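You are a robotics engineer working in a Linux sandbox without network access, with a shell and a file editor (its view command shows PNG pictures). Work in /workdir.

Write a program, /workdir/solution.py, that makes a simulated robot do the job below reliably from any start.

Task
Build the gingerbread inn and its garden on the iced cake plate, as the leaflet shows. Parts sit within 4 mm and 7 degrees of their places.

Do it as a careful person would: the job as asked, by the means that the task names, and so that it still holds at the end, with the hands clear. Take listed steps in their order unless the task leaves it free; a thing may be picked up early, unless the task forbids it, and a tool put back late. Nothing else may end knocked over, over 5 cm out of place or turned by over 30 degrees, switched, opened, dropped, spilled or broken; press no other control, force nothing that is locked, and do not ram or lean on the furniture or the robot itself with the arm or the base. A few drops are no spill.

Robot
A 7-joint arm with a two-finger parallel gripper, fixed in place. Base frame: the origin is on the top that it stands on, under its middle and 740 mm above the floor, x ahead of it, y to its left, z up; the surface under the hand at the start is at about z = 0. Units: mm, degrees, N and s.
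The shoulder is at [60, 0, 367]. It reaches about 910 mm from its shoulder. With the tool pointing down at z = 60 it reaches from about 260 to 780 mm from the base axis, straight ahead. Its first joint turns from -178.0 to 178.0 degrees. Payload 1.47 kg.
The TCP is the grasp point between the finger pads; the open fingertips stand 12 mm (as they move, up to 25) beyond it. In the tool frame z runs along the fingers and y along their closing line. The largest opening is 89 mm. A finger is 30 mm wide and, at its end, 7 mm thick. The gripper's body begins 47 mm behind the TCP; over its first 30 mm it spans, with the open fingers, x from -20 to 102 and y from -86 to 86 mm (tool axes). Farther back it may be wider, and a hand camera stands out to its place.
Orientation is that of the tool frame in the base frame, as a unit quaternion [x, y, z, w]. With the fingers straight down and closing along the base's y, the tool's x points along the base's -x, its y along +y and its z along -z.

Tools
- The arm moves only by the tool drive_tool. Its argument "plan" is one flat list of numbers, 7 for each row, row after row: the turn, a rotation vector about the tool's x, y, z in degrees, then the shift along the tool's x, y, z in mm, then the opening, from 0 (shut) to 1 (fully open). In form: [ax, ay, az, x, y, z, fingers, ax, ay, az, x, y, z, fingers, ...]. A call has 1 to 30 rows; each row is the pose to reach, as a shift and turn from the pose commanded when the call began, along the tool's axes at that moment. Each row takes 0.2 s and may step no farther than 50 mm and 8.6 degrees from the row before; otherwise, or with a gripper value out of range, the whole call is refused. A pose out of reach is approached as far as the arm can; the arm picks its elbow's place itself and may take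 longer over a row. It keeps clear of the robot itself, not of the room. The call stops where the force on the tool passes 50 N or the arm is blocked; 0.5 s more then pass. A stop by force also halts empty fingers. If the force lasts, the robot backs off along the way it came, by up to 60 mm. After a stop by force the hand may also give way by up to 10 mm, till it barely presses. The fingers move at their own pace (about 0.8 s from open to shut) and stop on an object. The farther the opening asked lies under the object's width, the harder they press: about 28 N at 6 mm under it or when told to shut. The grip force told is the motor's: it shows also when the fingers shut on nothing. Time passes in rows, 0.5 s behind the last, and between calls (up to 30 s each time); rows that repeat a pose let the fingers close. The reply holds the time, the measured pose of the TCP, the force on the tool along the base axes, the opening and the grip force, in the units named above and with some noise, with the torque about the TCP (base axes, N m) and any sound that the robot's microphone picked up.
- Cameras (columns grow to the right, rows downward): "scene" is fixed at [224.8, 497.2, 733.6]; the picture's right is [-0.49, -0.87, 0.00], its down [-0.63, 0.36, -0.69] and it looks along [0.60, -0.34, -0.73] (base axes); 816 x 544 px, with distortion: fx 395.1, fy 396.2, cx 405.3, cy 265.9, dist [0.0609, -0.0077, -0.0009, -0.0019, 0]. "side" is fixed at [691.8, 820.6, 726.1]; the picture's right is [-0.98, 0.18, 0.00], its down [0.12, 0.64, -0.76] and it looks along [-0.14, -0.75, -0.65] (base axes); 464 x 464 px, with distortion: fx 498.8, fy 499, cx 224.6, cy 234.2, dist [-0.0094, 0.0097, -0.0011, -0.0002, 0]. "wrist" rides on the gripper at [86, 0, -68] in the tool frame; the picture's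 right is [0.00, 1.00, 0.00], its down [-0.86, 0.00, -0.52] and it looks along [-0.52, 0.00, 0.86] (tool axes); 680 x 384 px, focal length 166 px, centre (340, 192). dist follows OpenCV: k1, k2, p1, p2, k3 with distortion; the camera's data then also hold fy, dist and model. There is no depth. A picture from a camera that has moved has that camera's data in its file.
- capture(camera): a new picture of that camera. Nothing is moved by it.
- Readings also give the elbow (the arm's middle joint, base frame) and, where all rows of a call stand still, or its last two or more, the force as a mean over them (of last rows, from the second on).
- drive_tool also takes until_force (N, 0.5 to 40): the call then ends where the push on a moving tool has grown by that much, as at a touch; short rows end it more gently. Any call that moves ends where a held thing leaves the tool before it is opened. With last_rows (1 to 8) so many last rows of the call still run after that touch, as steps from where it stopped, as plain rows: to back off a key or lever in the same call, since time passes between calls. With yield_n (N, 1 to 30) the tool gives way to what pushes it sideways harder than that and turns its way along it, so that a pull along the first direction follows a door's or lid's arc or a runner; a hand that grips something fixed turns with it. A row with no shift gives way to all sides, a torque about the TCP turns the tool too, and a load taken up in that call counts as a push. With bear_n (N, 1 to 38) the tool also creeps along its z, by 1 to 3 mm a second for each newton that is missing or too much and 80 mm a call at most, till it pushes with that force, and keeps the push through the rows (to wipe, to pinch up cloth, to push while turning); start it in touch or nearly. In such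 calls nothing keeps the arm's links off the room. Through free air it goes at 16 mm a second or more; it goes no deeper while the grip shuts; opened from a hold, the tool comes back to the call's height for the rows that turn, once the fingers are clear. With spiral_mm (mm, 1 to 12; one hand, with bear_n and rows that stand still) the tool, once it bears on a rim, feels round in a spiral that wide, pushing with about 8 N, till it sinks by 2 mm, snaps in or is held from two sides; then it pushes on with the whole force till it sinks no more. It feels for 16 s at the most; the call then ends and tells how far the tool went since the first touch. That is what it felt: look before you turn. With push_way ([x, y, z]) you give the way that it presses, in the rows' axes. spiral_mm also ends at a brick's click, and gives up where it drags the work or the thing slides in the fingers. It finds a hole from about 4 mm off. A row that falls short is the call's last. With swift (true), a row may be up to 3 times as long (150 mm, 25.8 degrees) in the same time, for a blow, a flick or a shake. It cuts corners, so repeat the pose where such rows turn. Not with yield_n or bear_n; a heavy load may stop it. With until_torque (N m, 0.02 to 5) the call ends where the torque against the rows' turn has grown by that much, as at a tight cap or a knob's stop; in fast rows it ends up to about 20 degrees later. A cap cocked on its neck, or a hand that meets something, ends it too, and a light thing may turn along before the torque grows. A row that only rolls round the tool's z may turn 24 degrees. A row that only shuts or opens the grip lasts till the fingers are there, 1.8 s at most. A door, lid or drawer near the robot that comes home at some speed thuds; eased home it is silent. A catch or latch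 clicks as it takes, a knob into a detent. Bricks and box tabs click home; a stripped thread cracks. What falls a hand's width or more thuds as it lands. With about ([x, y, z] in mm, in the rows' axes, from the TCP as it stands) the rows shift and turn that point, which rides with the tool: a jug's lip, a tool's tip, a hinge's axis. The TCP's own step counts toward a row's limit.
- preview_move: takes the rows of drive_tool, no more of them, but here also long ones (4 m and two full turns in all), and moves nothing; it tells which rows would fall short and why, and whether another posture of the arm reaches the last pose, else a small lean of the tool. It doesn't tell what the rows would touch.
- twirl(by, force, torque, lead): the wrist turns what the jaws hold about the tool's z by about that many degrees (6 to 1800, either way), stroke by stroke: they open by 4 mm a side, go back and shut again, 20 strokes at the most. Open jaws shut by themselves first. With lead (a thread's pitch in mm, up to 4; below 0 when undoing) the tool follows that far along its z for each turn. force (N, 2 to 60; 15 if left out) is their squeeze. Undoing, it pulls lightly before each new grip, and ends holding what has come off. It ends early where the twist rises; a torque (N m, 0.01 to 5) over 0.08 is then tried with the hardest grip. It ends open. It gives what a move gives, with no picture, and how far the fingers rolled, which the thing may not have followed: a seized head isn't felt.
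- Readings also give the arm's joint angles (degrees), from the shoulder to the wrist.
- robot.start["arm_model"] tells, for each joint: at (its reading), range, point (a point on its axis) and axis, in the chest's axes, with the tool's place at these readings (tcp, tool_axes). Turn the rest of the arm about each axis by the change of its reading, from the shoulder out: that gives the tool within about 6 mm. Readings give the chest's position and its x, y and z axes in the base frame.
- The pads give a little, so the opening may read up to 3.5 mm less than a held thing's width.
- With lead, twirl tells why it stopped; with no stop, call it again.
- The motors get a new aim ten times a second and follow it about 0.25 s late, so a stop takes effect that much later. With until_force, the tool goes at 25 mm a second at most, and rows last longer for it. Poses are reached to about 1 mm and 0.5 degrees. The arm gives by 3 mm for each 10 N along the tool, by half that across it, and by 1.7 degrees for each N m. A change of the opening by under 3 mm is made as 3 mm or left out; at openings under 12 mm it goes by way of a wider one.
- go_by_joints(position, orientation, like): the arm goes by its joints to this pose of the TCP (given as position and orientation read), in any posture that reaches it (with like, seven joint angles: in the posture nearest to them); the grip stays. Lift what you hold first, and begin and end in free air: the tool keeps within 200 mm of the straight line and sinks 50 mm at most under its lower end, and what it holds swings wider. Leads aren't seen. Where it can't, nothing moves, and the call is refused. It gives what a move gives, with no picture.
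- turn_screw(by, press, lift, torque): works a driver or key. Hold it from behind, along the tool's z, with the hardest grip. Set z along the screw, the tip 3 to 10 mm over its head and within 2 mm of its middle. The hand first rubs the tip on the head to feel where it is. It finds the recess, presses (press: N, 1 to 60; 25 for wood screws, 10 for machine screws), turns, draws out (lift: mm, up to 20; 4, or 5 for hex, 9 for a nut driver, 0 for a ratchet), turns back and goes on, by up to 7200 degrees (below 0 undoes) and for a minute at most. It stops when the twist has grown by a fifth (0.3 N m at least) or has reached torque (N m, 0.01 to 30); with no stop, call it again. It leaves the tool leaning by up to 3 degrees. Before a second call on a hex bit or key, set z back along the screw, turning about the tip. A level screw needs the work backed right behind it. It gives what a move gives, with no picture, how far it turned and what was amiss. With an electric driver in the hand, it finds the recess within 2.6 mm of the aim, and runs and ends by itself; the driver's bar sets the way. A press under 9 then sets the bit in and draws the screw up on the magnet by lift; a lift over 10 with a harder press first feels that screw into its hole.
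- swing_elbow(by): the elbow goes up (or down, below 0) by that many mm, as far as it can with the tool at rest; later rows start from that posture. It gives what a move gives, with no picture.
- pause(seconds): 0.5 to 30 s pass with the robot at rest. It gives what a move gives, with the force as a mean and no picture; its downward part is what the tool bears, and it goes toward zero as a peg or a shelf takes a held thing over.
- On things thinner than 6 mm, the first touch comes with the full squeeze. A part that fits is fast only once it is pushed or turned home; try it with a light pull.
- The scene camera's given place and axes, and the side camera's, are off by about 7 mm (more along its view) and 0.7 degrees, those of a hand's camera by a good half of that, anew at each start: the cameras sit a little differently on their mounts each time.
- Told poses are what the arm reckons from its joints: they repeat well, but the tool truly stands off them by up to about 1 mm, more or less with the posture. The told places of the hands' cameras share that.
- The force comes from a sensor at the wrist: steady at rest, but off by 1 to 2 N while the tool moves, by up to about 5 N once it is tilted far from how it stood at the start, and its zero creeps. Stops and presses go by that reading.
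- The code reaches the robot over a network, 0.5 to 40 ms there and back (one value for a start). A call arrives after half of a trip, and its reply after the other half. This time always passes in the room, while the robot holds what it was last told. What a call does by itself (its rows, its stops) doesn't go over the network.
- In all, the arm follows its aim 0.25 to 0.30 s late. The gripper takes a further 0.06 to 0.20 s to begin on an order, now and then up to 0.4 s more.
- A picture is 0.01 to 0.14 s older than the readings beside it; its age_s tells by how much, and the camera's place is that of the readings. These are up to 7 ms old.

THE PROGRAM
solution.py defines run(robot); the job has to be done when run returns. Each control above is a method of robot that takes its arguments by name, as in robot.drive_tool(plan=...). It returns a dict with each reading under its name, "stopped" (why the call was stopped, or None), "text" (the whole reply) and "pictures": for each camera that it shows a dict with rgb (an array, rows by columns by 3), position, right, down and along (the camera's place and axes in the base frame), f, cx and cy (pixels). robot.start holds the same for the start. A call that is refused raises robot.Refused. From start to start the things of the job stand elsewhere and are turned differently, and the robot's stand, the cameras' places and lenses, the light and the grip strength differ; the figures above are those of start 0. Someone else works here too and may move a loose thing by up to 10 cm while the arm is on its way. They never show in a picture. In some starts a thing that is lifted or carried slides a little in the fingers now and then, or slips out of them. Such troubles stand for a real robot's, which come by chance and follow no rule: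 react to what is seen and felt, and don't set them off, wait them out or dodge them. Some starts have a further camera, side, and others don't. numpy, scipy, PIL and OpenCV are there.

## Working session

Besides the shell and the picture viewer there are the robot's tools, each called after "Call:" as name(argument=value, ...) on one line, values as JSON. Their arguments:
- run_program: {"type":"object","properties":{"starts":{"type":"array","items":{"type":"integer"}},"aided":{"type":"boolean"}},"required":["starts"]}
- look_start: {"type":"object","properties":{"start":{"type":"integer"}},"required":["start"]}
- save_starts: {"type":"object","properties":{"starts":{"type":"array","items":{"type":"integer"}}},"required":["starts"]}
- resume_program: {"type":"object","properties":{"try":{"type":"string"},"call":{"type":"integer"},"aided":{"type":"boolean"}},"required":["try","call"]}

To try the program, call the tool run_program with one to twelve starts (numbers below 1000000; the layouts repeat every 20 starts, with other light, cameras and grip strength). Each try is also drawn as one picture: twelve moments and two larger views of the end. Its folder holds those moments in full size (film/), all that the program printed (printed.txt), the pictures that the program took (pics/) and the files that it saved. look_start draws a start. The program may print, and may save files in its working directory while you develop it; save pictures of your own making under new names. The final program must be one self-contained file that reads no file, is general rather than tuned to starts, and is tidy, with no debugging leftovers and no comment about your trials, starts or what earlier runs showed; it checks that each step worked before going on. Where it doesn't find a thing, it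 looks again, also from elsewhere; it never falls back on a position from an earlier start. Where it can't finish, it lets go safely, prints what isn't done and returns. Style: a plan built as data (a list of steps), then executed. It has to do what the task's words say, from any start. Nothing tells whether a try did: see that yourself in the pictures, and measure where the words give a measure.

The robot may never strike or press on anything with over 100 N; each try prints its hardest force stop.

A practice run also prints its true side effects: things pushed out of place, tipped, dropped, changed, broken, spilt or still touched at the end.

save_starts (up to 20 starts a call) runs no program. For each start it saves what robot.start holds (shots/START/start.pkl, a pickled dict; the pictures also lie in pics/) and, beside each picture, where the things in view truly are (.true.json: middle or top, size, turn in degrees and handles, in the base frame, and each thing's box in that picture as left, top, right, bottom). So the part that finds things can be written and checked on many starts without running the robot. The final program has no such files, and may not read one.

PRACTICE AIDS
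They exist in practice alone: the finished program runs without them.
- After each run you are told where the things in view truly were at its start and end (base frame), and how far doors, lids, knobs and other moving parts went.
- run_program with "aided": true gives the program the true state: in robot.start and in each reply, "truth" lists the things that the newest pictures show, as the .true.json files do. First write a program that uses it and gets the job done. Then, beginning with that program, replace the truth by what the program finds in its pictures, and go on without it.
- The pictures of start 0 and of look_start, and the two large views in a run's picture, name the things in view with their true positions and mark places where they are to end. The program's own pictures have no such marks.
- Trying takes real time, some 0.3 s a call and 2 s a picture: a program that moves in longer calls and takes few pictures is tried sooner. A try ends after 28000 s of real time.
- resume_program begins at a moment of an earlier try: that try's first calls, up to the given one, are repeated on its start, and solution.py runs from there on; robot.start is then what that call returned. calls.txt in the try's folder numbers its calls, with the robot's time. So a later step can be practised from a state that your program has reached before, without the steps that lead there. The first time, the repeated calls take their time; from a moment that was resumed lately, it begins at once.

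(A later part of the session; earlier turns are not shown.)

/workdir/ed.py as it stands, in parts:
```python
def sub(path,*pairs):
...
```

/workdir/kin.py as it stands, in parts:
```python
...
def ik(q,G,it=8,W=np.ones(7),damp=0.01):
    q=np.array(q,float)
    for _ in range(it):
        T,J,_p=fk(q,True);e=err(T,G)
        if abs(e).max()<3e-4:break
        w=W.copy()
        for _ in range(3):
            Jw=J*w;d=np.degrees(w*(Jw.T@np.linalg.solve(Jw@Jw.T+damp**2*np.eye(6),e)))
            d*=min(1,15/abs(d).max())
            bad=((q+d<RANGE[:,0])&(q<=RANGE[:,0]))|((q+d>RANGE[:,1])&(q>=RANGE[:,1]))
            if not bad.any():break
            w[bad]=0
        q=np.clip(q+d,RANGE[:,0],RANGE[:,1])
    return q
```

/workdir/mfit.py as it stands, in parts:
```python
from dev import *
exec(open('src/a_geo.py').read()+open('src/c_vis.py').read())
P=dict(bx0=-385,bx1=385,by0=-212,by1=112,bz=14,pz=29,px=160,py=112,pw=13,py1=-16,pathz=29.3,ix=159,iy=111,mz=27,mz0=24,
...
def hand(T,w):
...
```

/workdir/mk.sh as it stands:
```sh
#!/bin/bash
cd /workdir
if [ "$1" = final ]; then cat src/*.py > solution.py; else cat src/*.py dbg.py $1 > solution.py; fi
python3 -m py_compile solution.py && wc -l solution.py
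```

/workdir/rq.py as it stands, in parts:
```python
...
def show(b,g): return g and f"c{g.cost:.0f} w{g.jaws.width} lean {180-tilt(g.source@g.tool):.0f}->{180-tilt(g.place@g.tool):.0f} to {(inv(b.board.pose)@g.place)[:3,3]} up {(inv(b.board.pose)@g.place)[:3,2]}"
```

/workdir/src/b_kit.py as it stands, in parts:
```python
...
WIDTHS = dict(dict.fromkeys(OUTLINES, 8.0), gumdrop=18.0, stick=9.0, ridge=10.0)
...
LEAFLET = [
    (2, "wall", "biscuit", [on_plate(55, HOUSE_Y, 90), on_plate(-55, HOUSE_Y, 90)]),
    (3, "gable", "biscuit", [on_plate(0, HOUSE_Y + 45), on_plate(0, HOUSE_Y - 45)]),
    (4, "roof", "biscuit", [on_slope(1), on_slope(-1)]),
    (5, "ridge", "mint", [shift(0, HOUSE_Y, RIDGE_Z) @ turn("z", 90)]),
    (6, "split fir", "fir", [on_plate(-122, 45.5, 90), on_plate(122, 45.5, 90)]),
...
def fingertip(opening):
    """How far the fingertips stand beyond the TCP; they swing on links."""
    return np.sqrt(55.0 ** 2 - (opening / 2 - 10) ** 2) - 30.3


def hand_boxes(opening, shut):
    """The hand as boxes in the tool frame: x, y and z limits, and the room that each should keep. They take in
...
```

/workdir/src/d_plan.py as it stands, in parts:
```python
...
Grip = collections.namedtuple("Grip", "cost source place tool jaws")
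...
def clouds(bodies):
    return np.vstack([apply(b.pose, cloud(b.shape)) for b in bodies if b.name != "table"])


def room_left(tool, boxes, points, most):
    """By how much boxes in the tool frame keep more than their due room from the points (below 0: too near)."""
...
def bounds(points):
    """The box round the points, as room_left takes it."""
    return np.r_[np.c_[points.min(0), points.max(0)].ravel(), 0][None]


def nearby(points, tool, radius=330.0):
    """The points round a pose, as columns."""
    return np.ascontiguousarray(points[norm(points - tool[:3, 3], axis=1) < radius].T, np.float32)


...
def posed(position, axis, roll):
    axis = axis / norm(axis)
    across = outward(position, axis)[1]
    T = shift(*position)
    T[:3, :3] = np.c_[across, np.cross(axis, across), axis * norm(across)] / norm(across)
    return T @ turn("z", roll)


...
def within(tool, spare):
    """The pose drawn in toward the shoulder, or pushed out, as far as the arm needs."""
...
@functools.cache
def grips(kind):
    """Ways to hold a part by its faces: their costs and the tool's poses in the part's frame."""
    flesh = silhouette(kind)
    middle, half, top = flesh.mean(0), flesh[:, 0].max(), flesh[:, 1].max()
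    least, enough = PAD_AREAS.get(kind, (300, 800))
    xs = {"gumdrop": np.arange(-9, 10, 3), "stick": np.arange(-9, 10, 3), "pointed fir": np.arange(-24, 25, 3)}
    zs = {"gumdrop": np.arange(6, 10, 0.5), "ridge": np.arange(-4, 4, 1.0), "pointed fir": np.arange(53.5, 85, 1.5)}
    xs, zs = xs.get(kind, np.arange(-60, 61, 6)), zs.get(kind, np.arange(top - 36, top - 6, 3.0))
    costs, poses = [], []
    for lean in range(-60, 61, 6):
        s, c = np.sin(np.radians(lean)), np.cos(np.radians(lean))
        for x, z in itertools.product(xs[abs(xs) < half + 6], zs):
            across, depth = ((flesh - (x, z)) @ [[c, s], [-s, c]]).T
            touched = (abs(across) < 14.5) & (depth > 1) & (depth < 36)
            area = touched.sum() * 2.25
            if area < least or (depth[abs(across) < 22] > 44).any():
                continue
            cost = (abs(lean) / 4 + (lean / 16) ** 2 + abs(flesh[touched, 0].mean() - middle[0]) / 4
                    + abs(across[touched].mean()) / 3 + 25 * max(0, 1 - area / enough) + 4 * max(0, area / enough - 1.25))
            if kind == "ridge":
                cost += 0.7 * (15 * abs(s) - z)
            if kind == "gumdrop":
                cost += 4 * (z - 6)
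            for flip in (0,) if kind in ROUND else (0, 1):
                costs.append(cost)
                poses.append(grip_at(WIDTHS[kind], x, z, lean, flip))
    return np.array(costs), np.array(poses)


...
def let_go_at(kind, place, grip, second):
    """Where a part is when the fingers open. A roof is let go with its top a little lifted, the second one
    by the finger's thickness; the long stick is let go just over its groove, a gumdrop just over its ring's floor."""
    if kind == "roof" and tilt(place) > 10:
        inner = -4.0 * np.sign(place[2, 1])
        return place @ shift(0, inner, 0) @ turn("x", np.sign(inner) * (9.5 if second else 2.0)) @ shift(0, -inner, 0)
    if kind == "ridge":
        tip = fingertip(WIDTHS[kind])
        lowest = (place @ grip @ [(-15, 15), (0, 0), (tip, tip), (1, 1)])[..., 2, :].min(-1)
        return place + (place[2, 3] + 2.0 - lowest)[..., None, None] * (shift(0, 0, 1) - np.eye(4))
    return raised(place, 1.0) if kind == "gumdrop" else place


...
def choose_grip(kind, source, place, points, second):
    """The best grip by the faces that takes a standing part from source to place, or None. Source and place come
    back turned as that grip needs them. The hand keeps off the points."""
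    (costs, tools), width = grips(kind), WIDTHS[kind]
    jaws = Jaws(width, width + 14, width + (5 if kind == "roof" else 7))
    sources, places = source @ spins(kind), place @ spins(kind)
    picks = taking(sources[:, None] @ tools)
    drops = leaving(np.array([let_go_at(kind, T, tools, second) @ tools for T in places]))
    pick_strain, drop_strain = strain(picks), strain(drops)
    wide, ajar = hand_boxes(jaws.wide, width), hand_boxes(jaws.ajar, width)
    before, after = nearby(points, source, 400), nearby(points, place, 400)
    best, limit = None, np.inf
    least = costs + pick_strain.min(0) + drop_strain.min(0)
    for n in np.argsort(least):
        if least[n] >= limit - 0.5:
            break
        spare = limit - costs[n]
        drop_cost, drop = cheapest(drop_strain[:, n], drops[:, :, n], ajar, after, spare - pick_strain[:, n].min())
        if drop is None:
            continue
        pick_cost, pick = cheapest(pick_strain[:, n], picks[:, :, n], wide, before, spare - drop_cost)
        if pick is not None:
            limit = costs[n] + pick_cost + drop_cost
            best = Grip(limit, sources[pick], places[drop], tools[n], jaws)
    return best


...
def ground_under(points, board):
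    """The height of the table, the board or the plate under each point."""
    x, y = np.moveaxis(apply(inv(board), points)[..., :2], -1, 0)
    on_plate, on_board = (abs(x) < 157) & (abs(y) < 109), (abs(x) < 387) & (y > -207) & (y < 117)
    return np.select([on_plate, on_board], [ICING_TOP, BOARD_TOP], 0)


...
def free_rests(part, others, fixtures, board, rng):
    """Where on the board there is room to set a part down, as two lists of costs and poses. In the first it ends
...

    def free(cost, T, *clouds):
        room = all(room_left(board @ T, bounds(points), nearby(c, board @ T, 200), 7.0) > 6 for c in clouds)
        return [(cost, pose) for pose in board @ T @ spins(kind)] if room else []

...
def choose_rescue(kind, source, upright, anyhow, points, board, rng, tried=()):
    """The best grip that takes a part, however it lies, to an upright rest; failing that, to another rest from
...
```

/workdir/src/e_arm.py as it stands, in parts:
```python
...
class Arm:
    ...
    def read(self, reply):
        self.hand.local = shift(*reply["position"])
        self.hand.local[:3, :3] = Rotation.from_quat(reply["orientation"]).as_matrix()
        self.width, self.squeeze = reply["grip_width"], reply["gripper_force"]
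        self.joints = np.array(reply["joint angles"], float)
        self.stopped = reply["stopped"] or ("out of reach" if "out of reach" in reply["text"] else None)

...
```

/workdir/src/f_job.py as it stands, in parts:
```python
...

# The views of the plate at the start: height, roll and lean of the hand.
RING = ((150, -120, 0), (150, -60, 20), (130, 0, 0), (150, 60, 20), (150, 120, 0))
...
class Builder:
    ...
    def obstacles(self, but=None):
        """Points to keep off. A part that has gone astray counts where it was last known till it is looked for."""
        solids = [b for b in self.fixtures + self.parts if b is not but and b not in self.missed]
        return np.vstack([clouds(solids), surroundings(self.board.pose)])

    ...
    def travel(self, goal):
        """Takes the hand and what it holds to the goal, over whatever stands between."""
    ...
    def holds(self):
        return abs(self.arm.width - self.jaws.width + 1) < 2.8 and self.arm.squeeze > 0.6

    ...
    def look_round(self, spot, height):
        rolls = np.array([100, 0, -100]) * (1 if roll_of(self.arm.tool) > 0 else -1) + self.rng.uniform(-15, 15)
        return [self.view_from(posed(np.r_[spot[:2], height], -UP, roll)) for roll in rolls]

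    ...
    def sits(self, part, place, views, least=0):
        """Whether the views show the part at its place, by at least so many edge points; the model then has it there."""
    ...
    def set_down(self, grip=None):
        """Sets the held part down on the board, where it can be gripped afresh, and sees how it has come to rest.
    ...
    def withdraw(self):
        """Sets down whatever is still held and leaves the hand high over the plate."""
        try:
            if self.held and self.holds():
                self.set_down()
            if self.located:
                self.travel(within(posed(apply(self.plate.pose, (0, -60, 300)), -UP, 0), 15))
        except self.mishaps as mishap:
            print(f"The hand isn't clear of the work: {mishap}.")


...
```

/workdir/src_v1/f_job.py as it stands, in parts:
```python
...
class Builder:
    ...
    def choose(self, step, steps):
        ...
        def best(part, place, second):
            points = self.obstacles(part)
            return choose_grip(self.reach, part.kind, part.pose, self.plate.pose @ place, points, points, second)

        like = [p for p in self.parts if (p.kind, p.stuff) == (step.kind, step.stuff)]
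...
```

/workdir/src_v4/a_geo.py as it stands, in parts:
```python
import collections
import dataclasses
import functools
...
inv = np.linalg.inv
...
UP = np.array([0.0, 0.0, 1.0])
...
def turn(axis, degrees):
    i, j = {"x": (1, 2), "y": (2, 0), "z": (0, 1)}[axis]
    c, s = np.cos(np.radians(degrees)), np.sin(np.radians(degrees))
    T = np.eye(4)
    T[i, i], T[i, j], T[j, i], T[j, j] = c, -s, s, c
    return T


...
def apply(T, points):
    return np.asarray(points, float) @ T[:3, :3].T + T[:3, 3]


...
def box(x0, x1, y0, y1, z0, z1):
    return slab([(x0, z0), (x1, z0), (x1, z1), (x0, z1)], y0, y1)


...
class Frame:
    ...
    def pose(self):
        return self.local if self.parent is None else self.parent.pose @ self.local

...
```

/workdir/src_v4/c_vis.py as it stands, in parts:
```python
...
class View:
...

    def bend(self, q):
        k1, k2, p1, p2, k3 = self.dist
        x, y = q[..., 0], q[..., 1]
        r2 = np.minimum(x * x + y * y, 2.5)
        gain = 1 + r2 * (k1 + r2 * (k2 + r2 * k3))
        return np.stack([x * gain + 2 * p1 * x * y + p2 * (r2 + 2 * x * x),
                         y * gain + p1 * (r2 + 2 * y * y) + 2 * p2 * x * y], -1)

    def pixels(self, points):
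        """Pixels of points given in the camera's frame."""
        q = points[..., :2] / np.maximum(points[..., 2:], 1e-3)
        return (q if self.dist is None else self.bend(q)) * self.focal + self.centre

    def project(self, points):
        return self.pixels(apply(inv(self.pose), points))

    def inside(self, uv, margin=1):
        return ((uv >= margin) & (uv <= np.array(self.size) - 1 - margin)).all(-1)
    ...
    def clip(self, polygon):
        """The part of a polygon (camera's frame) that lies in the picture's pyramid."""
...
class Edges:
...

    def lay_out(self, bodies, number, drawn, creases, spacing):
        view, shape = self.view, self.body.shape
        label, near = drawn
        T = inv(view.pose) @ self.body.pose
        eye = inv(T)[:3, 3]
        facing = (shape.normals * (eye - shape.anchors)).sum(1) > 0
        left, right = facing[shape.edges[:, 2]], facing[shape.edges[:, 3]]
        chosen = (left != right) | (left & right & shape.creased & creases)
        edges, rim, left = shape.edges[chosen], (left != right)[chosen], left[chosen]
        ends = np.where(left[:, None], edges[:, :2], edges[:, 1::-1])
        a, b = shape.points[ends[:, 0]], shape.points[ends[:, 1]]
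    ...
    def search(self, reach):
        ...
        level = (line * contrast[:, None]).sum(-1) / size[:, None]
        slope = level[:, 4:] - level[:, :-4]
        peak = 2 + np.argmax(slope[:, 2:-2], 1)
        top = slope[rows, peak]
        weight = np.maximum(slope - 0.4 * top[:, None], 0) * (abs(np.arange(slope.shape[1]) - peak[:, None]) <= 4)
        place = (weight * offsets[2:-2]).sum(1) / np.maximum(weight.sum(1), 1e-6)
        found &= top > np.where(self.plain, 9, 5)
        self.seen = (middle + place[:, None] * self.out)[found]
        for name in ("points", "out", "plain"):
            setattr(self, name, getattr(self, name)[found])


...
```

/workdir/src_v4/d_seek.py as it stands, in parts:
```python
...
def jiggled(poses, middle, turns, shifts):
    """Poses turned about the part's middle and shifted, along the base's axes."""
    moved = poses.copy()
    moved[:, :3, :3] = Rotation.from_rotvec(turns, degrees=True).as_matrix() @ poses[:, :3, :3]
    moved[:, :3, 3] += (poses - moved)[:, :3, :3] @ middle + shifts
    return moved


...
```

View /workdir/v/a.png

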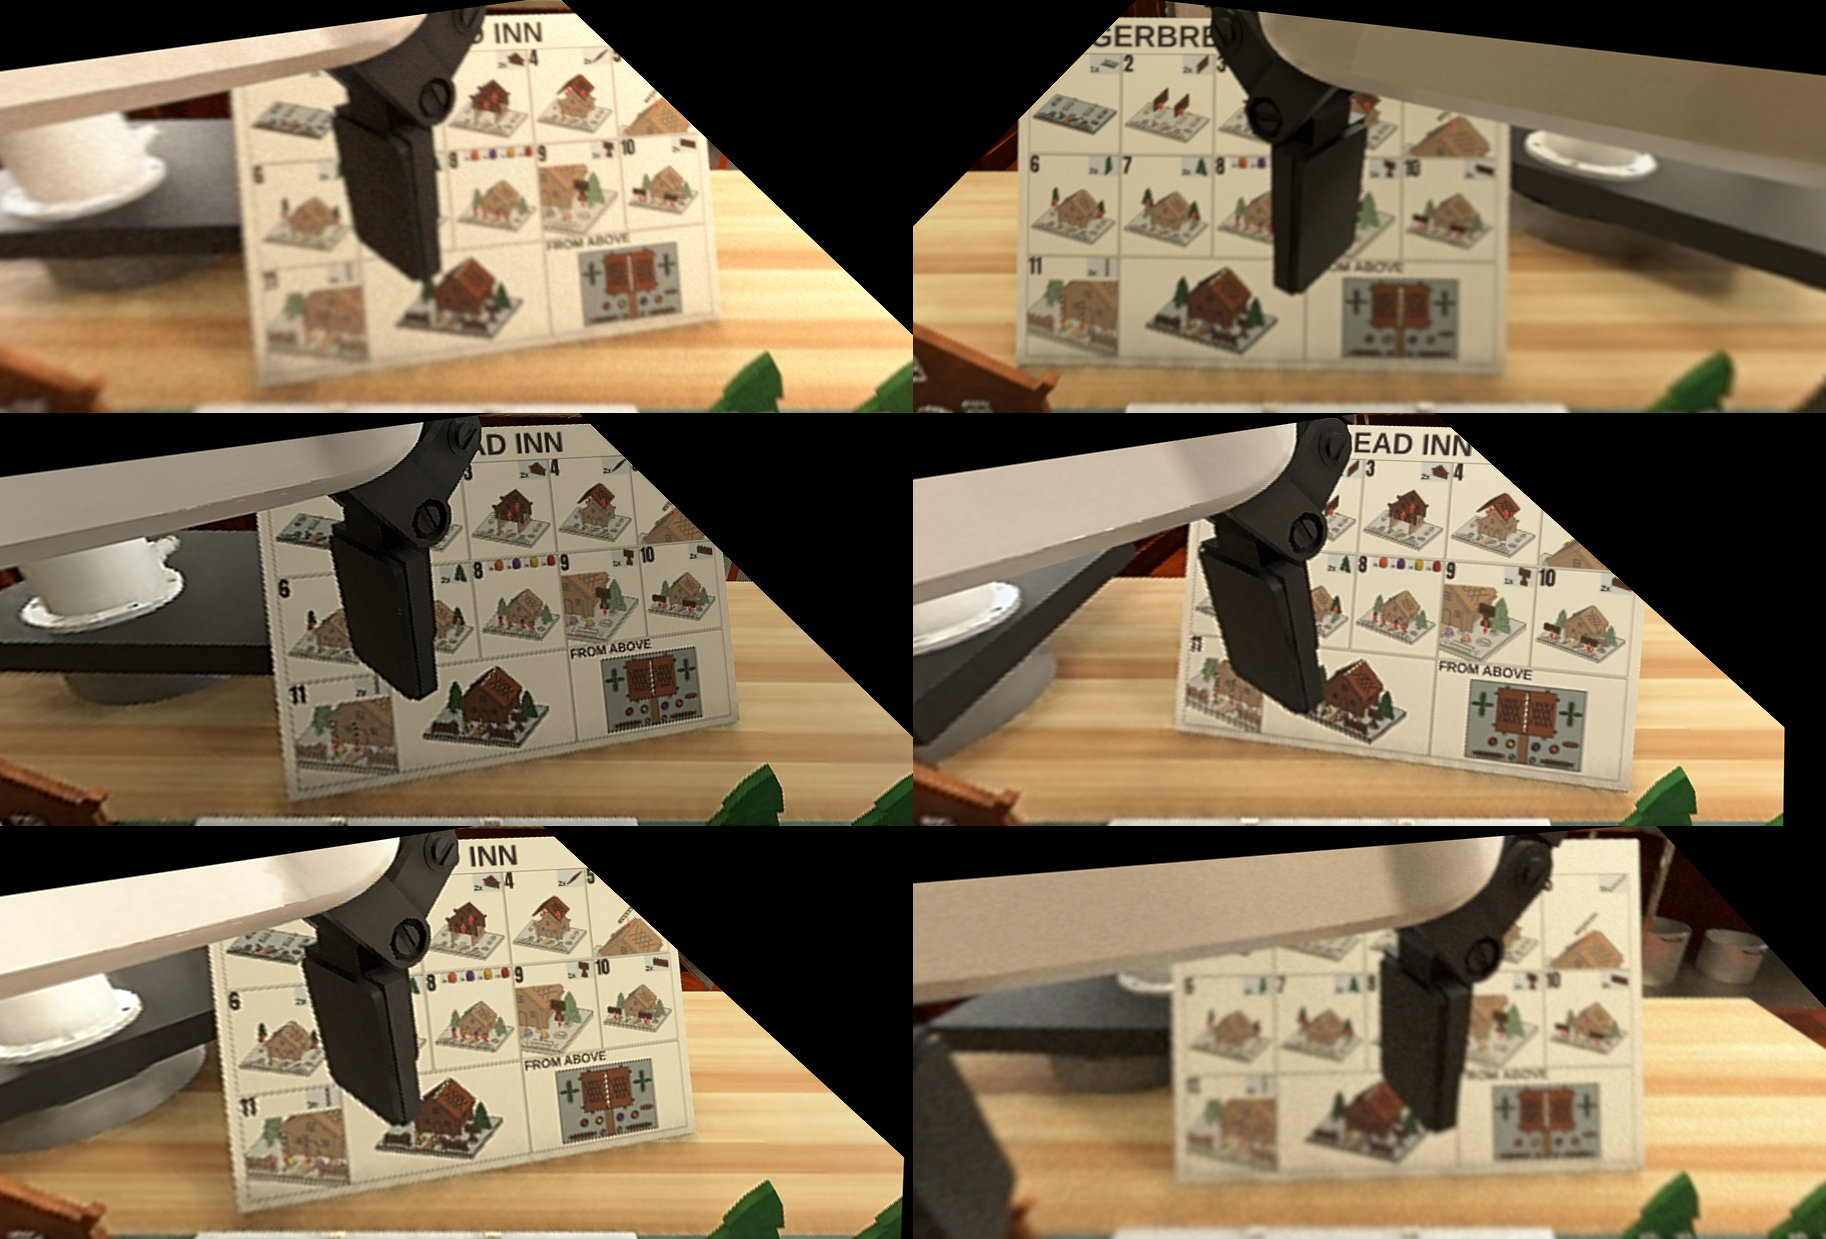

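```bash
cd /workdir && cp -r src src_v5 && awk 'length>120{print FILENAME":"FNR": "length": "$0}' src/*.py; python3 -m pyflakes --version; python3 -m pycodestyle --version; cat src/*.py > /tmp/all.py; python3 - <<'E'
import ast,re,collections
s=open('/tmp/all.py').read()
t=ast.parse(s)
names=collections.Counter(re.findall(r'[A-Za-z_][A-Za-z_0-9]*',s))
used=collections.Counter()
for n in ast.walk(t):
    if isinstance(n,ast.Name) and isinstance(n.ctx,ast.Load): used[n.id]+=1
    if isinstance(n,ast.Attribute) and isinstance(n.ctx,ast.Load): used[n.attr]+=1
top=set()
for n in t.body:
    if isinstance(n,(ast.FunctionDef,ast.ClassDef)): top.add(n.name)
    if isinstance(n,ast.Assign):
        for x in ast.walk(n):
            if isinstance(x,ast.Name) and isinstance(x.ctx,ast.Store) and x.col_offset<60 and x.id.isupper(): top.add(x.id)
for n in ast.walk(t):
    if isinstance(n,(ast.FunctionDef,ast.ClassDef)) and not used[n.name]: print('unused def',n.name)
    if isinstance(n,ast.Name) and isinstance(n.ctx,ast.Store) and not used[n.id] and n.id!='_': print('unused name',n.id,n.lineno)
    if isinstance(n,ast.Attribute) and isinstance(n.ctx,ast.Store) and not used[n.attr]: print('unused attr',n.attr,n.lineno)
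for f in ast.walk(t):
    if isinstance(f,ast.FunctionDef):
        st={a.arg for a in f.args.args}|({f.args.vararg.arg} if f.args.vararg else set())|{x.id for x in ast.walk(f) if isinstance(x,ast.Name) and isinstance(x.ctx,ast.Store)}
        ld={x.id for x in ast.walk(f) if isinstance(x,ast.Name) and isinstance(x.ctx,ast.Load)}
        if st-ld-{'_','self'}: print('unused local',f.name,st-ld-{'_','self'})
        if st&top: print('shadow',f.name,st&top)
E
cat ed.py; cat dbg.py
```

```text
src/b_kit.py:170: 128:     shapes = [("finger", box(-15, 15, y, y + 6, tip - 38, tip)), ("other", box(-10, 10, y + 3, y + 13.5, tip - 40, tip - 10.5)),
src/c_vis.py:145: 130:             self.points, self.seen, self.out, self.plain = np.zeros((0, 3)), np.zeros((0, 2)), np.zeros((0, 2)), np.zeros(0, bool)
src/c_vis.py:228: 124:         self.seen, self.out, self.plain = (np.concatenate([getattr(e, k) for e in edges]) for k in ("seen", "out", "plain"))
src/d_plan.py:179: 122:                     + abs(across[touched].mean()) / 3 + 25 * max(0, 1 - area / enough) + 4 * max(0, area / enough - 1.25))
src/d_plan.py:321: 121:     standing = [(20, np.eye(4))] * (kind != "ridge") + [(50, turn("y", 28))] * (kind == "gumdrop" or part.stuff == "fir")
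src/d_plan.py:371: 129:     corners = np.array(list(itertools.product((-15, 15), (-jaws.wide / 2 - 6, jaws.wide / 2 + 6), [fingertip(jaws.width)], [1])))
src/d_plan.py:380: 123:     tip, least, boxes = fingertip(jaws.width), np.clip(0.09 * len(flesh), 11, 100), hand_boxes(jaws.wide, jaws.width + 2.2)
src/d_plan.py:389: 127:             yield Grip(cost + 30 * least / area + 300 / least + lever / 4 + 40 * tight, source, None, inv(source) @ tool, jaws)
src/d_seek.py:51: 123:         spots = flat.min(0) + np.ptp(flat, axis=0) * ((rng.random(2) + np.outer(range(20 * wanted), (0.7549, 0.5698))) % 1)
src/d_seek.py:127: 124:                 poses = jiggled(np.repeat(poses, tries, 0), part.middle, moves[:, :3] * 170, moves[:, 3:] * (size / 2 + 15))
src/d_seek.py:133: 121:     anyhow = jiggled(upright, part.middle, Rotation.random(len(spots), rng).as_rotvec(degrees=True), spots - part.middle)
src/d_seek.py:134: 125:     upright = jiggled(upright, part.middle, rng.random((len(spots), 1)) * 180 * UP, spots * (1, 1, 0) + part.home[2, 3] * UP)
src/e_arm.py:86: 128:             lengths = np.r_[0, np.cumsum([max(mm / pace, degrees / 7.0, 1e-6) for mm, degrees in map(apart, poses, poses[1:])])]
src/f_job.py:269: 121:         """Whether the views show the part at its place, by at least so many edge points; the model then has it there."""
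src/f_job.py:283: 121:         return self.sits(part, part.local, views, 8) or self.sits(part, part.local, self.look_round(part.pose[:3, 3], 0))
src/f_job.py:407: 123:         return free_rests(part, others, clouds([b for b in self.fixtures if b.name != "board"]), self.board.pose, self.rng)
src/f_job.py:430: 128:         grip = choose_rescue(part.kind, part.pose, upright, anyhow, self.obstacles(part), self.board.pose, self.rng, self.tried)
unused def run
unused def project
shadow let_go_at {'lowest'}
shadow ground_under {'on_plate'}
shadow best_rest {'grips'}
shadow choose_rescue {'grips'}
shadow free {'clouds'}
def sub(path,*pairs):
    s=open(path).read()
    for a,b in pairs:
        if isinstance(a,tuple):
            i=s.index(a[0]);j=s.index(a[1],i) if a[1] else len(s);s=s[:i]+b+s[j:]
        else:
            assert s.count(a)==1,(a,s.count(a));s=s.replace(a,b)
    open(path,'w').write(s)


# ==== development hooks (not part of the final program)
import pickle, time, traceback
np.set_printoptions(precision=1, suppress=True, linewidth=200)
_LOG = open("log.txt", "w", buffering=1)
_S = dict(b=None, pics=0, t=0, call=0, truth=None, n=0)
def log(*a): print(f"[{_S['call']:3d} {_S['t']:6.1f}]", *a, file=_LOG)
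def _frames(b): return dict(board=b.board, plate=b.plate, mount=b.arm.mount, hand=b.arm.hand, **{f"{p.name}#{i}": p for i, p in enumerate(b.parts)})
def _name(f):
    return next((k for k, v in _frames(_S['b']).items() if v is f), None)
def _state(b): return {k: (f.local.copy(), _name(f.parent) if f.parent is not None else None) for k, f in _frames(b).items()}
_vinit = View.__init__
def _vi(self, picture, mount=None, opening=OPEN):
    _vinit(self, picture, mount, opening); self.call, self.opening = _S['call'], opening
    self.cam = 'wrist' if mount else ('scene' if self.size[0] > 600 else 'side')
View.__init__ = _vi
_adj = adjust
_ADJ = []
def adjust(views, bodies, loose, reaches, *a, **k):
    b = _S['b']; before = _state(b); st = {f: f.local for f in loose}; t = time.process_time()
    vs = [(v.call, v.cam, v.opening, v.carrier.local.copy()) for v in views]
    r = _S['adj'] = _adj(views, bodies, loose, reaches, *a, **k)
    _ADJ.append(dict(views=vs, before=before, after=_state(b), loose={_name(f): s for f, s in loose.items() if _name(f)}, reaches=reaches, carriers=[v.carrier.local.copy() for v in views]))
    pickle.dump(_ADJ, open("adj.pkl", "wb"))
    log(f"  fit{len(_ADJ)-1}", " | ".join(f"{_name(f) or 'view'} {to_six(inv(st[f]) @ f.local)} {r[f] if r[f][1] else ''}" for f in loose), f"{time.process_time()-t:.1f}s")
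    return r
class _Robot:
    def __init__(self, robot): self._r = robot; self.start = robot.start; self.Refused = robot.Refused
    def __getattr__(self, name):
        f = getattr(self._r, name)
        def call(**k):
            r = f(**k); _S['call'] += 1; _S['t'] = r.get('t', _S['t'])
            if 'truth' in r: _S['truth'] = r['truth']
            if name == 'capture' and r.get('truth'): _S['pending'] = r['truth']
            if name != 'capture':
                b = _S['b']; P = inv(b.plate.pose)
                log(f"    {name[:5]} n{len(k.get('plan', []))//7} {dict((a, np.rint(v) if a == 'like' else v) for a, v in k.items() if a not in ('plan', 'position', 'orientation', 'push_way')) or ''} at {apply(P, r['position'])} F {P[:3,:3] @ r['contact_force']} w {r['grip_width']} g {r['gripper_force']} J {np.rint(r['joint angles']).astype(int)}", (r['stopped'] or '')[:70],
                    ' // '.join(l for l in r['text'].split('\n') if not l.startswith('stopped') and l.split(':')[0] not in ('t', 'mean force', 'position', 'orientation', 'contact_force', 'moment', 'grip_width', 'gripper_force', 'joint angles', 'elbow', "joints allow a turn about the tool's z of", 'chest position', 'chest axes')))
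            return r
        return call
_KIND = {'gingerbread side wall': 'wall', 'gingerbread gable': 'gable', 'gingerbread roof': 'roof', 'split fir biscuit': 'split fir', 'pointed fir biscuit': 'pointed fir', 'gingerbread fence': 'fence', 'gingerbread sign': 'sign', 'short peppermint stick': 'stick'}
_look = Arm.look
def _lk(self, *a, **k):
    v = _look(self, *a, **k); b = _S['b']; tr = _S.pop('pending', None); out = []
    for t in tr or []:
        ps = [p for p in b.parts if p.kind == _KIND.get(t['name'])]
        if not ps: continue
        mid = lambda p: apply(p.pose, (p.shape.points.min(0) + p.shape.points.max(0)) / 2)
        p = min(ps, key=lambda p: norm(mid(p) - t['centre'])); e = (t['centre'] - mid(p)) @ p.pose[:3, :3]
        if p is b.held or norm(e) > 3: out.append(f"{_name(p)} {e} tilt {t['tilt']}/{np.degrees(np.arccos(min(1, p.pose[2, 2]))):.0f} yaw {(t['yaw'] - heading(p.pose[:, 0]) + 90) % 180 - 90:.0f}")
    if out and _S['call'] > 12: log("      truth-model:", " ; ".join(out[:4]))
    return v
Arm.look = _lk
def _trace(name):
    f = getattr(Builder, name)
    def g(self, *a, **k):
        d = [(_name(x) if isinstance(x, Frame) else f"{x.kind}@{x.place[:2,3]}" if isinstance(x, Step) else f"c{x.cost:.0f} w{x.jaws.width} tool{to_six(x.tool @ DOWN)} lean {180 - tilt(x.source @ x.tool):.0f}->{180 - tilt(x.place @ x.tool):.0f} to {to_six(inv(self.board.pose) @ x.place)}" if isinstance(x, Grip) else '') for x in a]
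        log(name, *d)
        try: return f(self, *a, **k)
        except Trouble as e:
            log("!! TROUBLE in", name, e); raise
    setattr(Builder, name, g)
for _n in ("survey", "pick", "put", "search", "recognise", "set_down", "doubt", "stand_up", "review", "untwist", "make_room"):
    if hasattr(Builder, _n): _trace(_n)
_se = Builder.search
def _sel(self, part):
    _se(self, part); T = inv(self.board.pose) @ part.pose
    log("FOUND" if part not in self.astray else "MISSED", _name(part), apply(T, part.middle), f"up {T[2, :3].round(2).tolist()}")
Builder.search = _sel
_tw = Linkage.twist
def _twl(self, joints, poses):
    c = _tw(self, joints, poses); _S.setdefault('tw', []).append(c); return c
Linkage.twist = _twl
_tr = Builder.travel
def _trl(self, goal):
    _S['tw'] = []; t = time.process_time()
    try: return _tr(self, goal)
    finally:
        if len(_S['tw']) > 1: log("DETOUR", len(_S['tw']), f"direct {_S['tw'][0]:.0f} best {min(_S['tw']):.0f} {time.process_time() - t:.1f}s")
Builder.travel = _trl
_pres = presence
def presence(views, bodies):
    r = _S['pres'] = _pres(views, bodies); return r
_sits = Builder.sits
def _sl(self, part, place, views, *a):
    ok = _sits(self, part, place, views, *a); L = _ADJ[-1]['after'][_name(part)][0] if _ADJ else place; f, e = _S.get('adj', {}).get(part, (0, 0))
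    mm, dg = apart(L @ shift(*part.middle), place @ shift(*part.middle))
    log("SITS", part.name, len(views), f"share {_S.get('pres', {}).get(part, 1):.2f} hits {f}/{e} off {mm:.1f} {dg:.1f}", "" if ok else "NO!"); return ok
Builder.sits = _sl
_feel = Arm.feel
def _fl(self, goal, *a, **k):
    import sys
    r = _feel(self, goal, *a, **k); fr = sys._getframe(1); b = _S['b']
    if fr.f_code.co_name == 'seat': g = fr.f_locals['goal']; log("SEAT", b.held.name, fr.f_locals['n'], f"{self.over(g):.1f}", (self.tool - g)[:3, 3] @ b.plate.pose[:3, :2])
    if fr.f_code.co_name == 'pick':
        v = fr.f_locals; log("SHARES", f"{v['found']}/{v['expected']}", " ".join(f"{p.name[:3]}{'*' * (p is v['part'])}{'+' * (p.parent is b.plate)}:{s:.2f}" for p, s in v['shares'].items()))
    return r
Arm.feel = _fl
_binit = Builder.__init__
def _bi(self, *a): _S['b'] = self; _binit(self, *a)
Builder.__init__ = _bi
_run = run
def run(robot):
    try: _run(_Robot(robot))
    except Exception:
        log(traceback.format_exc()); print(traceback.format_exc()[-600:])
    b = _S['b']; log("END plate", to_six(b.plate.pose)); pickle.dump(_state(b), open("end.pkl", "wb"))
python3.13: No module named pyflakes
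python3.13: No module named pycodestyle
```

```bash
cd /workdir && python3 - <<'E'
from ed import sub
sub('src/a_geo.py',("import collections\nimport dataclasses",'''"""Builds the gingerbread inn and its garden on the iced cake plate.

The plan is a list of steps made from LEAFLET, one for each part, in the leaflet's order. The program carries a
model of the kit (serving board, plate and parts) and finds where it stands by fitting its edges to the pictures.

Each step looks at the part, takes it with a grip that keeps the hand clear of everything else, looks at the
plate again, lowers the part by feel, lets go, and checks in a new picture that it sits at its place. A part that
has been moved, has slid in the fingers or has fallen is searched for, stood up on the board and gripped afresh.

Poses are 4 x 4 matrices. Units are mm, degrees and N.
"""

import collections
import dataclasses'''))
sub('src/b_kit.py',('''    shapes = [("finger", box(-15, 15, y, y + 6, tip - 38, tip)), ("other", box(-10, 10, y + 3, y + 13.5, tip - 40, tip - 10.5)),
''','''    shapes = [("finger", box(-15, 15, y, y + 6, tip - 38, tip)),
              ("other", box(-10, 10, y + 3, y + 13.5, tip - 40, tip - 10.5)),
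'''))
sub('src/c_vis.py',
('''    def project(self, points):
        return self.pixels(apply(inv(self.pose), points))

''',''),
('''            self.points, self.seen, self.out, self.plain = np.zeros((0, 3)), np.zeros((0, 2)), np.zeros((0, 2)), np.zeros(0, bool)
''','''            self.points, self.plain = np.zeros((0, 3)), np.zeros(0, bool)
            self.seen = self.out = np.zeros((0, 2))
'''),
('''        self.seen, self.out, self.plain = (np.concatenate([getattr(e, k) for e in edges]) for k in ("seen", "out", "plain"))
''','''        self.seen, self.out = np.vstack([e.seen for e in edges]), np.vstack([e.out for e in edges])
        self.plain = np.concatenate([e.plain for e in edges])
'''),
('''        for name in ("points", "out", "plain"):
            setattr(self, name, getattr(self, name)[found])
''','''        self.points, self.out, self.plain = self.points[found], self.out[found], self.plain[found]
'''),
('''    def lay_out(self, bodies, number, drawn, creases, spacing):
''','''    def lay_out(self, bodies, number, drawn, creases, spacing):
        """Strews points along the edges that should show. An edge is plain where its two sides are of one colour."""
'''),
('''    def bend(self, q):
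''','''    def bend(self, q):
        """The lens's distortion."""
'''))
sub('src/d_plan.py',
('''            cost = (abs(lean) / 4 + (lean / 16) ** 2 + abs(flesh[touched, 0].mean() - middle[0]) / 4
                    + abs(across[touched].mean()) / 3 + 25 * max(0, 1 - area / enough) + 4 * max(0, area / enough - 1.25))
''','''            cost = (abs(lean) / 4 + (lean / 16) ** 2
                    + abs(flesh[touched, 0].mean() - middle[0]) / 4 + abs(across[touched].mean()) / 3
                    + 25 * max(0, 1 - area / enough) + 4 * max(0, area / enough - 1.25))
'''),
('''    standing = [(20, np.eye(4))] * (kind != "ridge") + [(50, turn("y", 28))] * (kind == "gumdrop" or part.stuff == "fir")
''','''    standing = [(20, np.eye(4))] * (kind != "ridge")
    standing += [(50, turn("y", 28))] * (kind == "gumdrop" or part.stuff == "fir")
'''),
('''    corners = np.array(list(itertools.product((-15, 15), (-jaws.wide / 2 - 6, jaws.wide / 2 + 6), [fingertip(jaws.width)], [1])))
''','''    outer = jaws.wide / 2 + 6
    corners = np.array([(x, y, fingertip(jaws.width), 1) for x in (-15, 15) for y in (-outer, outer)])
'''),
('''    tip, least, boxes = fingertip(jaws.width), np.clip(0.09 * len(flesh), 11, 100), hand_boxes(jaws.wide, jaws.width + 2.2)
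''','''    tip, boxes = fingertip(jaws.width), hand_boxes(jaws.wide, jaws.width + 2.2)
    least = np.clip(0.09 * len(flesh), 11, 100)
'''),
('''            yield Grip(cost + 30 * least / area + 300 / least + lever / 4 + 40 * tight, source, None, inv(source) @ tool, jaws)
''','''            cost += 30 * least / area + 300 / least + lever / 4 + 40 * tight
            yield Grip(cost, source, None, inv(source) @ tool, jaws)
'''),
('''        lowest = (place @ grip @ [(-15, 15), (0, 0), (tip, tip), (1, 1)])[..., 2, :].min(-1)
        return place + (place[2, 3] + 2.0 - lowest)''','''        bottom = (place @ grip @ [(-15, 15), (0, 0), (tip, tip), (1, 1)])[..., 2, :].min(-1)
        return place + (place[2, 3] + 2.0 - bottom)'''),
('''    on_plate, on_board = (abs(x)''','''    plate, tray = (abs(x)'''),
('''np.select([on_plate, on_board]''','''np.select([plate, tray]'''),
('def grips(kind):','def face_grips(kind):'),
('= grips(kind), WIDTHS','= face_grips(kind), WIDTHS'),
('''    def free(cost, T, *clouds):
        room = all(room_left(board @ T, bounds(points), nearby(c, board @ T, 200), 7.0) > 6 for c in clouds)
''','''    def free(cost, T, *shunned):
        room = all(room_left(board @ T, bounds(points), nearby(s, board @ T, 200), 7.0) > 6 for s in shunned)
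'''))
sub('src/d_plan.py',
('''    plate, tray = (abs(x)''','''    over_plate, over_board = (abs(x)'''),
('''np.select([plate, tray]''','''np.select([over_plate, over_board]'''))
sub('src/d_seek.py',
('''        spots = flat.min(0) + np.ptp(flat, axis=0) * ((rng.random(2) + np.outer(range(20 * wanted), (0.7549, 0.5698))) % 1)
''','''        shares = (rng.random(2) + np.outer(range(20 * wanted), (0.7549, 0.5698))) % 1
        spots = flat.min(0) + np.ptp(flat, axis=0) * shares
'''),
('''                poses = jiggled(np.repeat(poses, tries, 0), part.middle, moves[:, :3] * 170, moves[:, 3:] * (size / 2 + 15))
''','''                poses = np.repeat(poses, tries, 0)
                poses = jiggled(poses, part.middle, moves[:, :3] * 170, moves[:, 3:] * (size / 2 + 15))
'''),
('''    anyhow = jiggled(upright, part.middle, Rotation.random(len(spots), rng).as_rotvec(degrees=True), spots - part.middle)
    upright = jiggled(upright, part.middle, rng.random((len(spots), 1)) * 180 * UP, spots * (1, 1, 0) + part.home[2, 3] * UP)
''','''    tumbles, yaws = Rotation.random(len(spots), rng).as_rotvec(degrees=True), rng.random((len(spots), 1)) * 180 * UP
    anyhow = jiggled(upright, part.middle, tumbles, spots - part.middle)
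    upright = jiggled(upright, part.middle, yaws, spots * (1, 1, 0) + part.home[2, 3] * UP)
'''))
sub('src/e_arm.py',
('''            lengths = np.r_[0, np.cumsum([max(mm / pace, degrees / 7.0, 1e-6) for mm, degrees in map(apart, poses, poses[1:])])]
''','''            gaps = map(apart, poses, poses[1:])
            lengths = np.r_[0, np.cumsum([max(mm / pace, degrees / 7.0, 1e-6) for mm, degrees in gaps])]
'''))
sub('src/f_job.py',
("# The views of the plate at the start: height, roll and lean of the hand.","# The views from which the plate is surveyed: height, roll and lean of the hand."),
('''"""Whether the views show the part at its place, by at least so many edge points; the model then has it there."""''',
 '''"""Whether the views show the part at its place, by so many edge points; the model then has it there."""'''),
('''        return self.sits(part, part.local, views, 8) or self.sits(part, part.local, self.look_round(part.pose[:3, 3], 0))
''','''        place = part.local
        return self.sits(part, place, views, 8) or self.sits(part, place, self.look_round(part.pose[:3, 3], 0))
'''),
('''        return free_rests(part, others, clouds([b for b in self.fixtures if b.name != "board"]), self.board.pose, self.rng)
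''','''        fixtures = clouds([b for b in self.fixtures if b.name != "board"])
        return free_rests(part, others, fixtures, self.board.pose, self.rng)
'''),
('''        grip = choose_rescue(part.kind, part.pose, upright, anyhow, self.obstacles(part), self.board.pose, self.rng, self.tried)
''','''        points = self.obstacles(part)
        grip = choose_rescue(part.kind, part.pose, upright, anyhow, points, self.board.pose, self.rng, self.tried)
'''))
open('load.py','a').write("\nView.project=lambda self,points: self.pixels(apply(inv(self.pose), points))\n")
E
awk 'length>120{print FILENAME":"FNR": "length": "$0}' src/*.py; grep -n "grips(" *.py | grep -v solution | head; ./mk.sh; cat fake.py; cat all.sh
```

```text
e1.py:68:    (costs, tools), width = grips(kind), WIDTHS[kind]
e1.py:154:def makeshift_grips(kind, source, board, rng, count=3000):
e1.py:182:    for cost, tool, jaws in sorted(makeshift_grips(part.kind, part.pose, board, rng), key=lambda grip: grip[0]):
1966 solution.py
"""Offline stand-in: python3 fake.py START [event ...]; events: slide:N, slip:N, topple:N, move:N (N = pick number)"""
import sys,os,collections
from dev import start,plateT,np,cv2,Rot
import kin
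sys.path.insert(0,'/workdir');N=int(sys.argv[1]);s0=start(N%20);P=plateT(N%20)
BLIND='blind' in sys.argv;sys.argv=[a for a in sys.argv if a!='blind']
if N>=20:
    g=np.random.default_rng(N);D=np.eye(4);D[:3,:3]=Rot.from_euler('z',g.uniform(-8,8),degrees=True).as_matrix();D[:2,3]=g.uniform(-15,15,2);P=P@D
os.makedirs('/tmp/fk'+sys.argv[1],exist_ok=True)
import load as L
os.chdir('/tmp/fk'+sys.argv[1])
import solution as S
EV={int(e.split(':')[1]):e.split(':')[0] for e in sys.argv[2:]}
class Fake:
    class Refused(Exception):pass
    def __init__(s):
        s.W=L.Frame(P);s.fix=L.board_solids(s.W)+L.plate_solids(s.W);s.parts=L.kit_parts(s.W)
        s.hand=L.Frame(L.shift(*s0['position']));s.hand.local[:3,:3]=Rot.from_quat(s0['orientation']).as_matrix();s.open=88.9;s.held=None;s.q=kin.ik(s0['joint angles'],s.hand.local);s.Q=[];s.cnt=collections.Counter();s.n=0;s.t=0;s.ev=None
        s.start=s.reply();s.start['arm_model']=s0['arm_model'];s.start['chest position']=s0['chest position'];s.start['chest axes']=s0['chest axes'];s.start['pictures']={c:s.pic(c) for c in('wrist','scene')}
    def reply(s,stop=None,text=''):
        T=s.hand.local
        return {'t':s.t,'position':T[:3,3].tolist(),'orientation':Rot.from_matrix(T[:3,:3]).as_quat().tolist(),'grip_width':s.hw-1 if s.held else s.open,'gripper_force':4. if s.held else 0.,'contact_force':[0,0,0],'moment':[0,0,0],'joint angles':s.q.tolist(),'stopped':stop,'text':text,'pictures':{}}
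    def pic(s,cam):
        p=dict(s0['pictures'][cam])
        if cam=='wrist':
            T=s.hand.local@L.MOUNT;p.update(position=T[:3,3],right=T[:3,0],down=T[:3,1],along=T[:3,2])
        if BLIND: return p
        v=L.View(p,L.Frame(L.MOUNT) if cam=='wrist' else None,s.open);B=s.fix+s.parts+v.hand;lab=v.draw(B)[0]
        st=np.array([L.STUFFS.index(b.stuff) for b in B]+[L.STUFFS.index('wood')])[lab];y,x=np.indices(st.shape);st[(st==L.STUFFS.index('mint'))&((x+y)%12<3)]=L.STUFFS.index('stripe')
        c=L.PALETTE;g=((c[:,2]+1.4)*10-c[:,0]-c[:,1])/3;rgb=np.exp(np.c_[g+c[:,0],g,g+c[:,1]])-8
        p['rgb']=cv2.GaussianBlur(np.clip(rgb[st],0,255),(0,0),.7).astype(np.uint8);return p
    def capture(s,camera):
        r=s.reply();r['pictures']={camera:s.pic(camera)};return r
    def seats(s,p): return [p.home]+[T for _,k,st,pl in L.LEAFLET if (k,st)==(p.kind,p.stuff) for T in pl]
    def drive_tool(s,plan,until_force=None,**k):
        A=s.hand.local;rows=np.reshape(plan,(-1,7));last=np.eye(4);s.t+=.2*len(rows)+.5
        assert 1<=len(rows)<=30
        for r in rows:
            D=L.from_six(r[:6]);mm,dg=L.apart(last,D);last=D
            if mm>50 or dg>8.6 or not 0<=r[6]<=1: raise AssertionError(f'refused {mm} {dg} {r[6]}')
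            was=s.hand.local;s.hand.local=A@D;s.open=r[6]*88.9;p=s.held
            s.q=kin.ik(kin.ik(s.q,L.blend(was,s.hand.local,.5)),s.hand.local,30);s.Q.append(np.r_[s.q,kin.fk(s.q,True)[2][3,2],s.t])
            mm,dg=L.apart(kin.fk(s.q),s.hand.local)
            if mm>2 or dg>1: s.hand.local=kin.fk(s.q);s.cnt['REACH']+=1;return s.reply(text='out of reach')
            if p:
                mid=lambda T:L.apply(T,p.middle);near=min(s.seats(p),key=lambda T:L.norm(mid(P@T)-mid(p.pose)))
                if s.open>s.hw+1:
                    s.held=None;p.put(p.pose,s.W)
                    if L.norm(mid(P@near)-mid(p.pose))<15: p.local=near
                elif s.ev and p.pose[2,3]>s.z0+20:
                    e,s.ev=s.ev,None;print('EVENT',e,p.name)
                    if e=='slide': p.put(L.raised(p.pose,-7),s.hand)
                    elif e=='move':
                        q=s.parts[-2];q.local=L.shift(-25,25,0)@q.local
                    else:
                        s.held=None;p.parent=s.W;p.local=p.home@(L.shift(6,0,0)@L.turn('x',9) if e=='slip' and p.kind in L.OUTLINES else np.eye(4) if e=='slip' else L.shift(0,-26,L.WIDTHS[p.kind]/2-(15.5 if p.kind=='ridge' else 0))@L.turn('z',170 if p.kind in L.ROUND else 0)@L.turn('x',90))
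                        if e=='gone': p.local=L.shift(0,0,-700)
                        return s.reply('held thing left')
                elif until_force and L.norm((mid(P@near)-mid(p.pose))[:2])<10 and (mid(P@near)-mid(p.pose))[2]>1:
                    s.hand.local=L.raised(s.hand.local,(mid(P@near)-mid(p.pose))[2]);return s.reply('force')
            else:
                for p in s.parts:
                    q=L.apply(L.inv(s.hand.local)@p.pose,L.cloud(p.shape));q=q[(abs(q[:,0])<15)&(q[:,2]>-15)&(q[:,2]<L.fingertip(s.open))&(abs(q[:,1])<s.open/2+8)]
                    if len(q) and np.ptp(q[:,1])>s.open+.3:
                        s.held=p;s.hw=np.ptp(q[:,1]) if np.ptp(q[:,1])>25 else L.WIDTHS[p.kind];p.put(p.pose,s.hand);s.n+=1;s.ev=EV.get(s.n);s.z0=p.pose[2,3];break
        return s.reply()
    def swing_elbow(s,by):
        s.t+=1;s.cnt['swing']+=1;z=lambda q:kin.fk(q,True)[2][3,2]
        for _ in range(30):
            n=np.linalg.svd(kin.fk(s.q,True)[1])[2][-1];c=max((kin.ik(s.q+k*n,s.hand.local) for k in(-4,4)),key=z)
            if z(c)<z(s.q)+.4:break
            s.q=c
        return s.reply()
    def go_by_joints(s,position,orientation,like):
        G=L.shift(*position);G[:3,:3]=Rot.from_quat(orientation).as_matrix();q=kin.ik(like,G,60);a,b=s.hand.local[:3,3],G[:3,3]
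        W=np.array([kin.fk(s.q+(q-s.q)*u)[:3,3] for u in np.linspace(0,1,30)]);off=np.linalg.norm(W[:,None]-np.linspace(a,b,30),axis=2).min(1).max()
        if off>200 or W[:,2].min()<min(a[2],b[2])-50 or L.apart(kin.fk(q),G)[0]>2:
            s.cnt['REFUSED']+=1;S.log('refused',s.q,q,off,W[:,2].min()-min(a[2],b[2]));raise s.Refused('no way')
        s.t+=1+abs(q-s.q).max()/60;s.cnt['joints']+=1;s.q=q;s.hand.local=G;return s.reply()
F=Fake()
if BLIND:
    def vinit(v,picture,mount=None,opening=0):
        v.carrier=L.Frame(F.hand.local);v.size=(0,0)
    S.View.__init__=vinit;S.find_board=lambda v:(1,P);S.adjust=lambda v,b,loose,r:{f:(1000,1000) for f in loose};S.presence=lambda v,b:{}
    S.locate=lambda v,part,*a:F.parts[S._S['b'].parts.index(part)].pose
S.run(F)
Q=np.array(F.Q);Q=Q[Q[:,8]>10];m=np.minimum(Q[:,:7]-kin.RANGE[:,0],kin.RANGE[:,1]-Q[:,:7]).min(0)
print(N,'t',round(F.t),'left',sum(not any(p.local is T for T in F.seats(p)[1:]) for p in F.parts),'margin',m.astype(int),'J6',int(Q[:,5].min()),'elbow',int(Q[:,7].min()),'step',int(abs(np.diff(Q[:,:7],axis=0)).max(1)[np.diff(Q[:,8])==0].max()),dict(F.cnt),[int(l.split('DETOUR')[1].split()[0]) for l in open('log.txt') if 'DETOUR' in l])
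#!/bin/bash
export OMP_NUM_THREADS=1
seq $1 $2 | awk '$1%20!=9' | xargs -P2 -I{} sh -c "python3 fake.py {} blind $3 $4 $5 2>&1 | grep '^With\|^Not\|^[0-9]* t \|Error' | uniq | tail -3 | cut -c1-170"
```

```bash
cd /workdir && export OMP_NUM_THREADS=1 && python3 - <<'E'
from ed import sub
sub('src/f_job.py',
(('''        try:
            if self.held and self.holds():
                self.set_down()
            if self.located:''','''

def run('''),'''        for _ in range(3):
            try:
                if self.held and self.holds():
                    self.set_down()
                self.held = None
                if self.located:
                    self.travel(within(posed(apply(self.plate.pose, (0, -60, 300)), -UP, 0), 15))
                return
            except self.mishaps as mishap:
                print(f"The hand isn't clear of the work: {mishap}.")
'''))
E
tail -25 src/f_job.py; ./mk.sh; (timeout 560 python3 fake.py 2 slide:3 topple:11 2>&1 | tail -8) & (timeout 560 python3 fake.py 5 blind topple:1 topple:15 2>&1 | tail -8; timeout 200 python3 fake.py 17 blind 2>&1 | tail -3); wait
```

```text
                if self.busy and not self.held:
                    self.doubt(self.busy)
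                self.busy, self.reviewed = None, False

    def withdraw(self):
        """Sets down whatever is still held and leaves the hand high over the plate."""
        for _ in range(3):
            try:
                if self.held and self.holds():
                    self.set_down()
                self.held = None
                if self.located:
                    self.travel(within(posed(apply(self.plate.pose, (0, -60, 300)), -UP, 0), 15))
                return
            except self.mishaps as mishap:
                print(f"The hand isn't clear of the work: {mishap}.")


def run(robot):
    plan = [Step(number, kind, stuff, place) for number, kind, stuff, places in LEAFLET for place in places]
    builder = Builder(robot, plan)
    builder.execute()
    builder.withdraw()
    if builder.steps_left():
        print("Not done:", ", ".join(f"{step.kind} (step {step.number})" for step in builder.steps_left()))
1969 solution.py
With 1 of 20 parts in place: no wall stood where the fingers could take it.
With 1 of 20 parts in place: no wall stood where the fingers could take it.
With 1 of 20 parts in place: no wall stood where the fingers could take it.
With 1 of 20 parts in place: no wall stood where the fingers could take it.
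With 1 of 20 parts in place: no wall stood where the fingers could take it.
With 1 of 20 parts in place: no wall stood where the fingers could take it.
Not done: wall (step 2), gable (step 3), gable (step 3), roof (step 4), roof (step 4), ridge (step 5), split fir (step 6), split fir (step 6), pointed fir (step 7), pointed fir (step 7), gumdrop (step 8), gumdrop (step 8), gumdrop (step 8), gumdrop (step 8), sign (step 9), fence (step 10), fence (step 10), stick (step 11), stick (step 11)
5 t 196 left 19 margin [125  35 125  41  95  88  16] J6 34 elbow 354 step 11 {} [2]
17 t 593 left 0 margin [ 80  41 132   4  65  81  53] J6 11 elbow 384 step 16 {} [6, 5, 11, 4, 4]
EVENT slide gable
EVENT topple pointed fir
With 10 of 20 parts in place: the pointed fir has left the fingers.
2 t 825 left 0 margin [ 92  41 135   2  66  76  20] J6 0 elbow 388 step 15 {} [4, 10, 3, 6, 2, 2]
```

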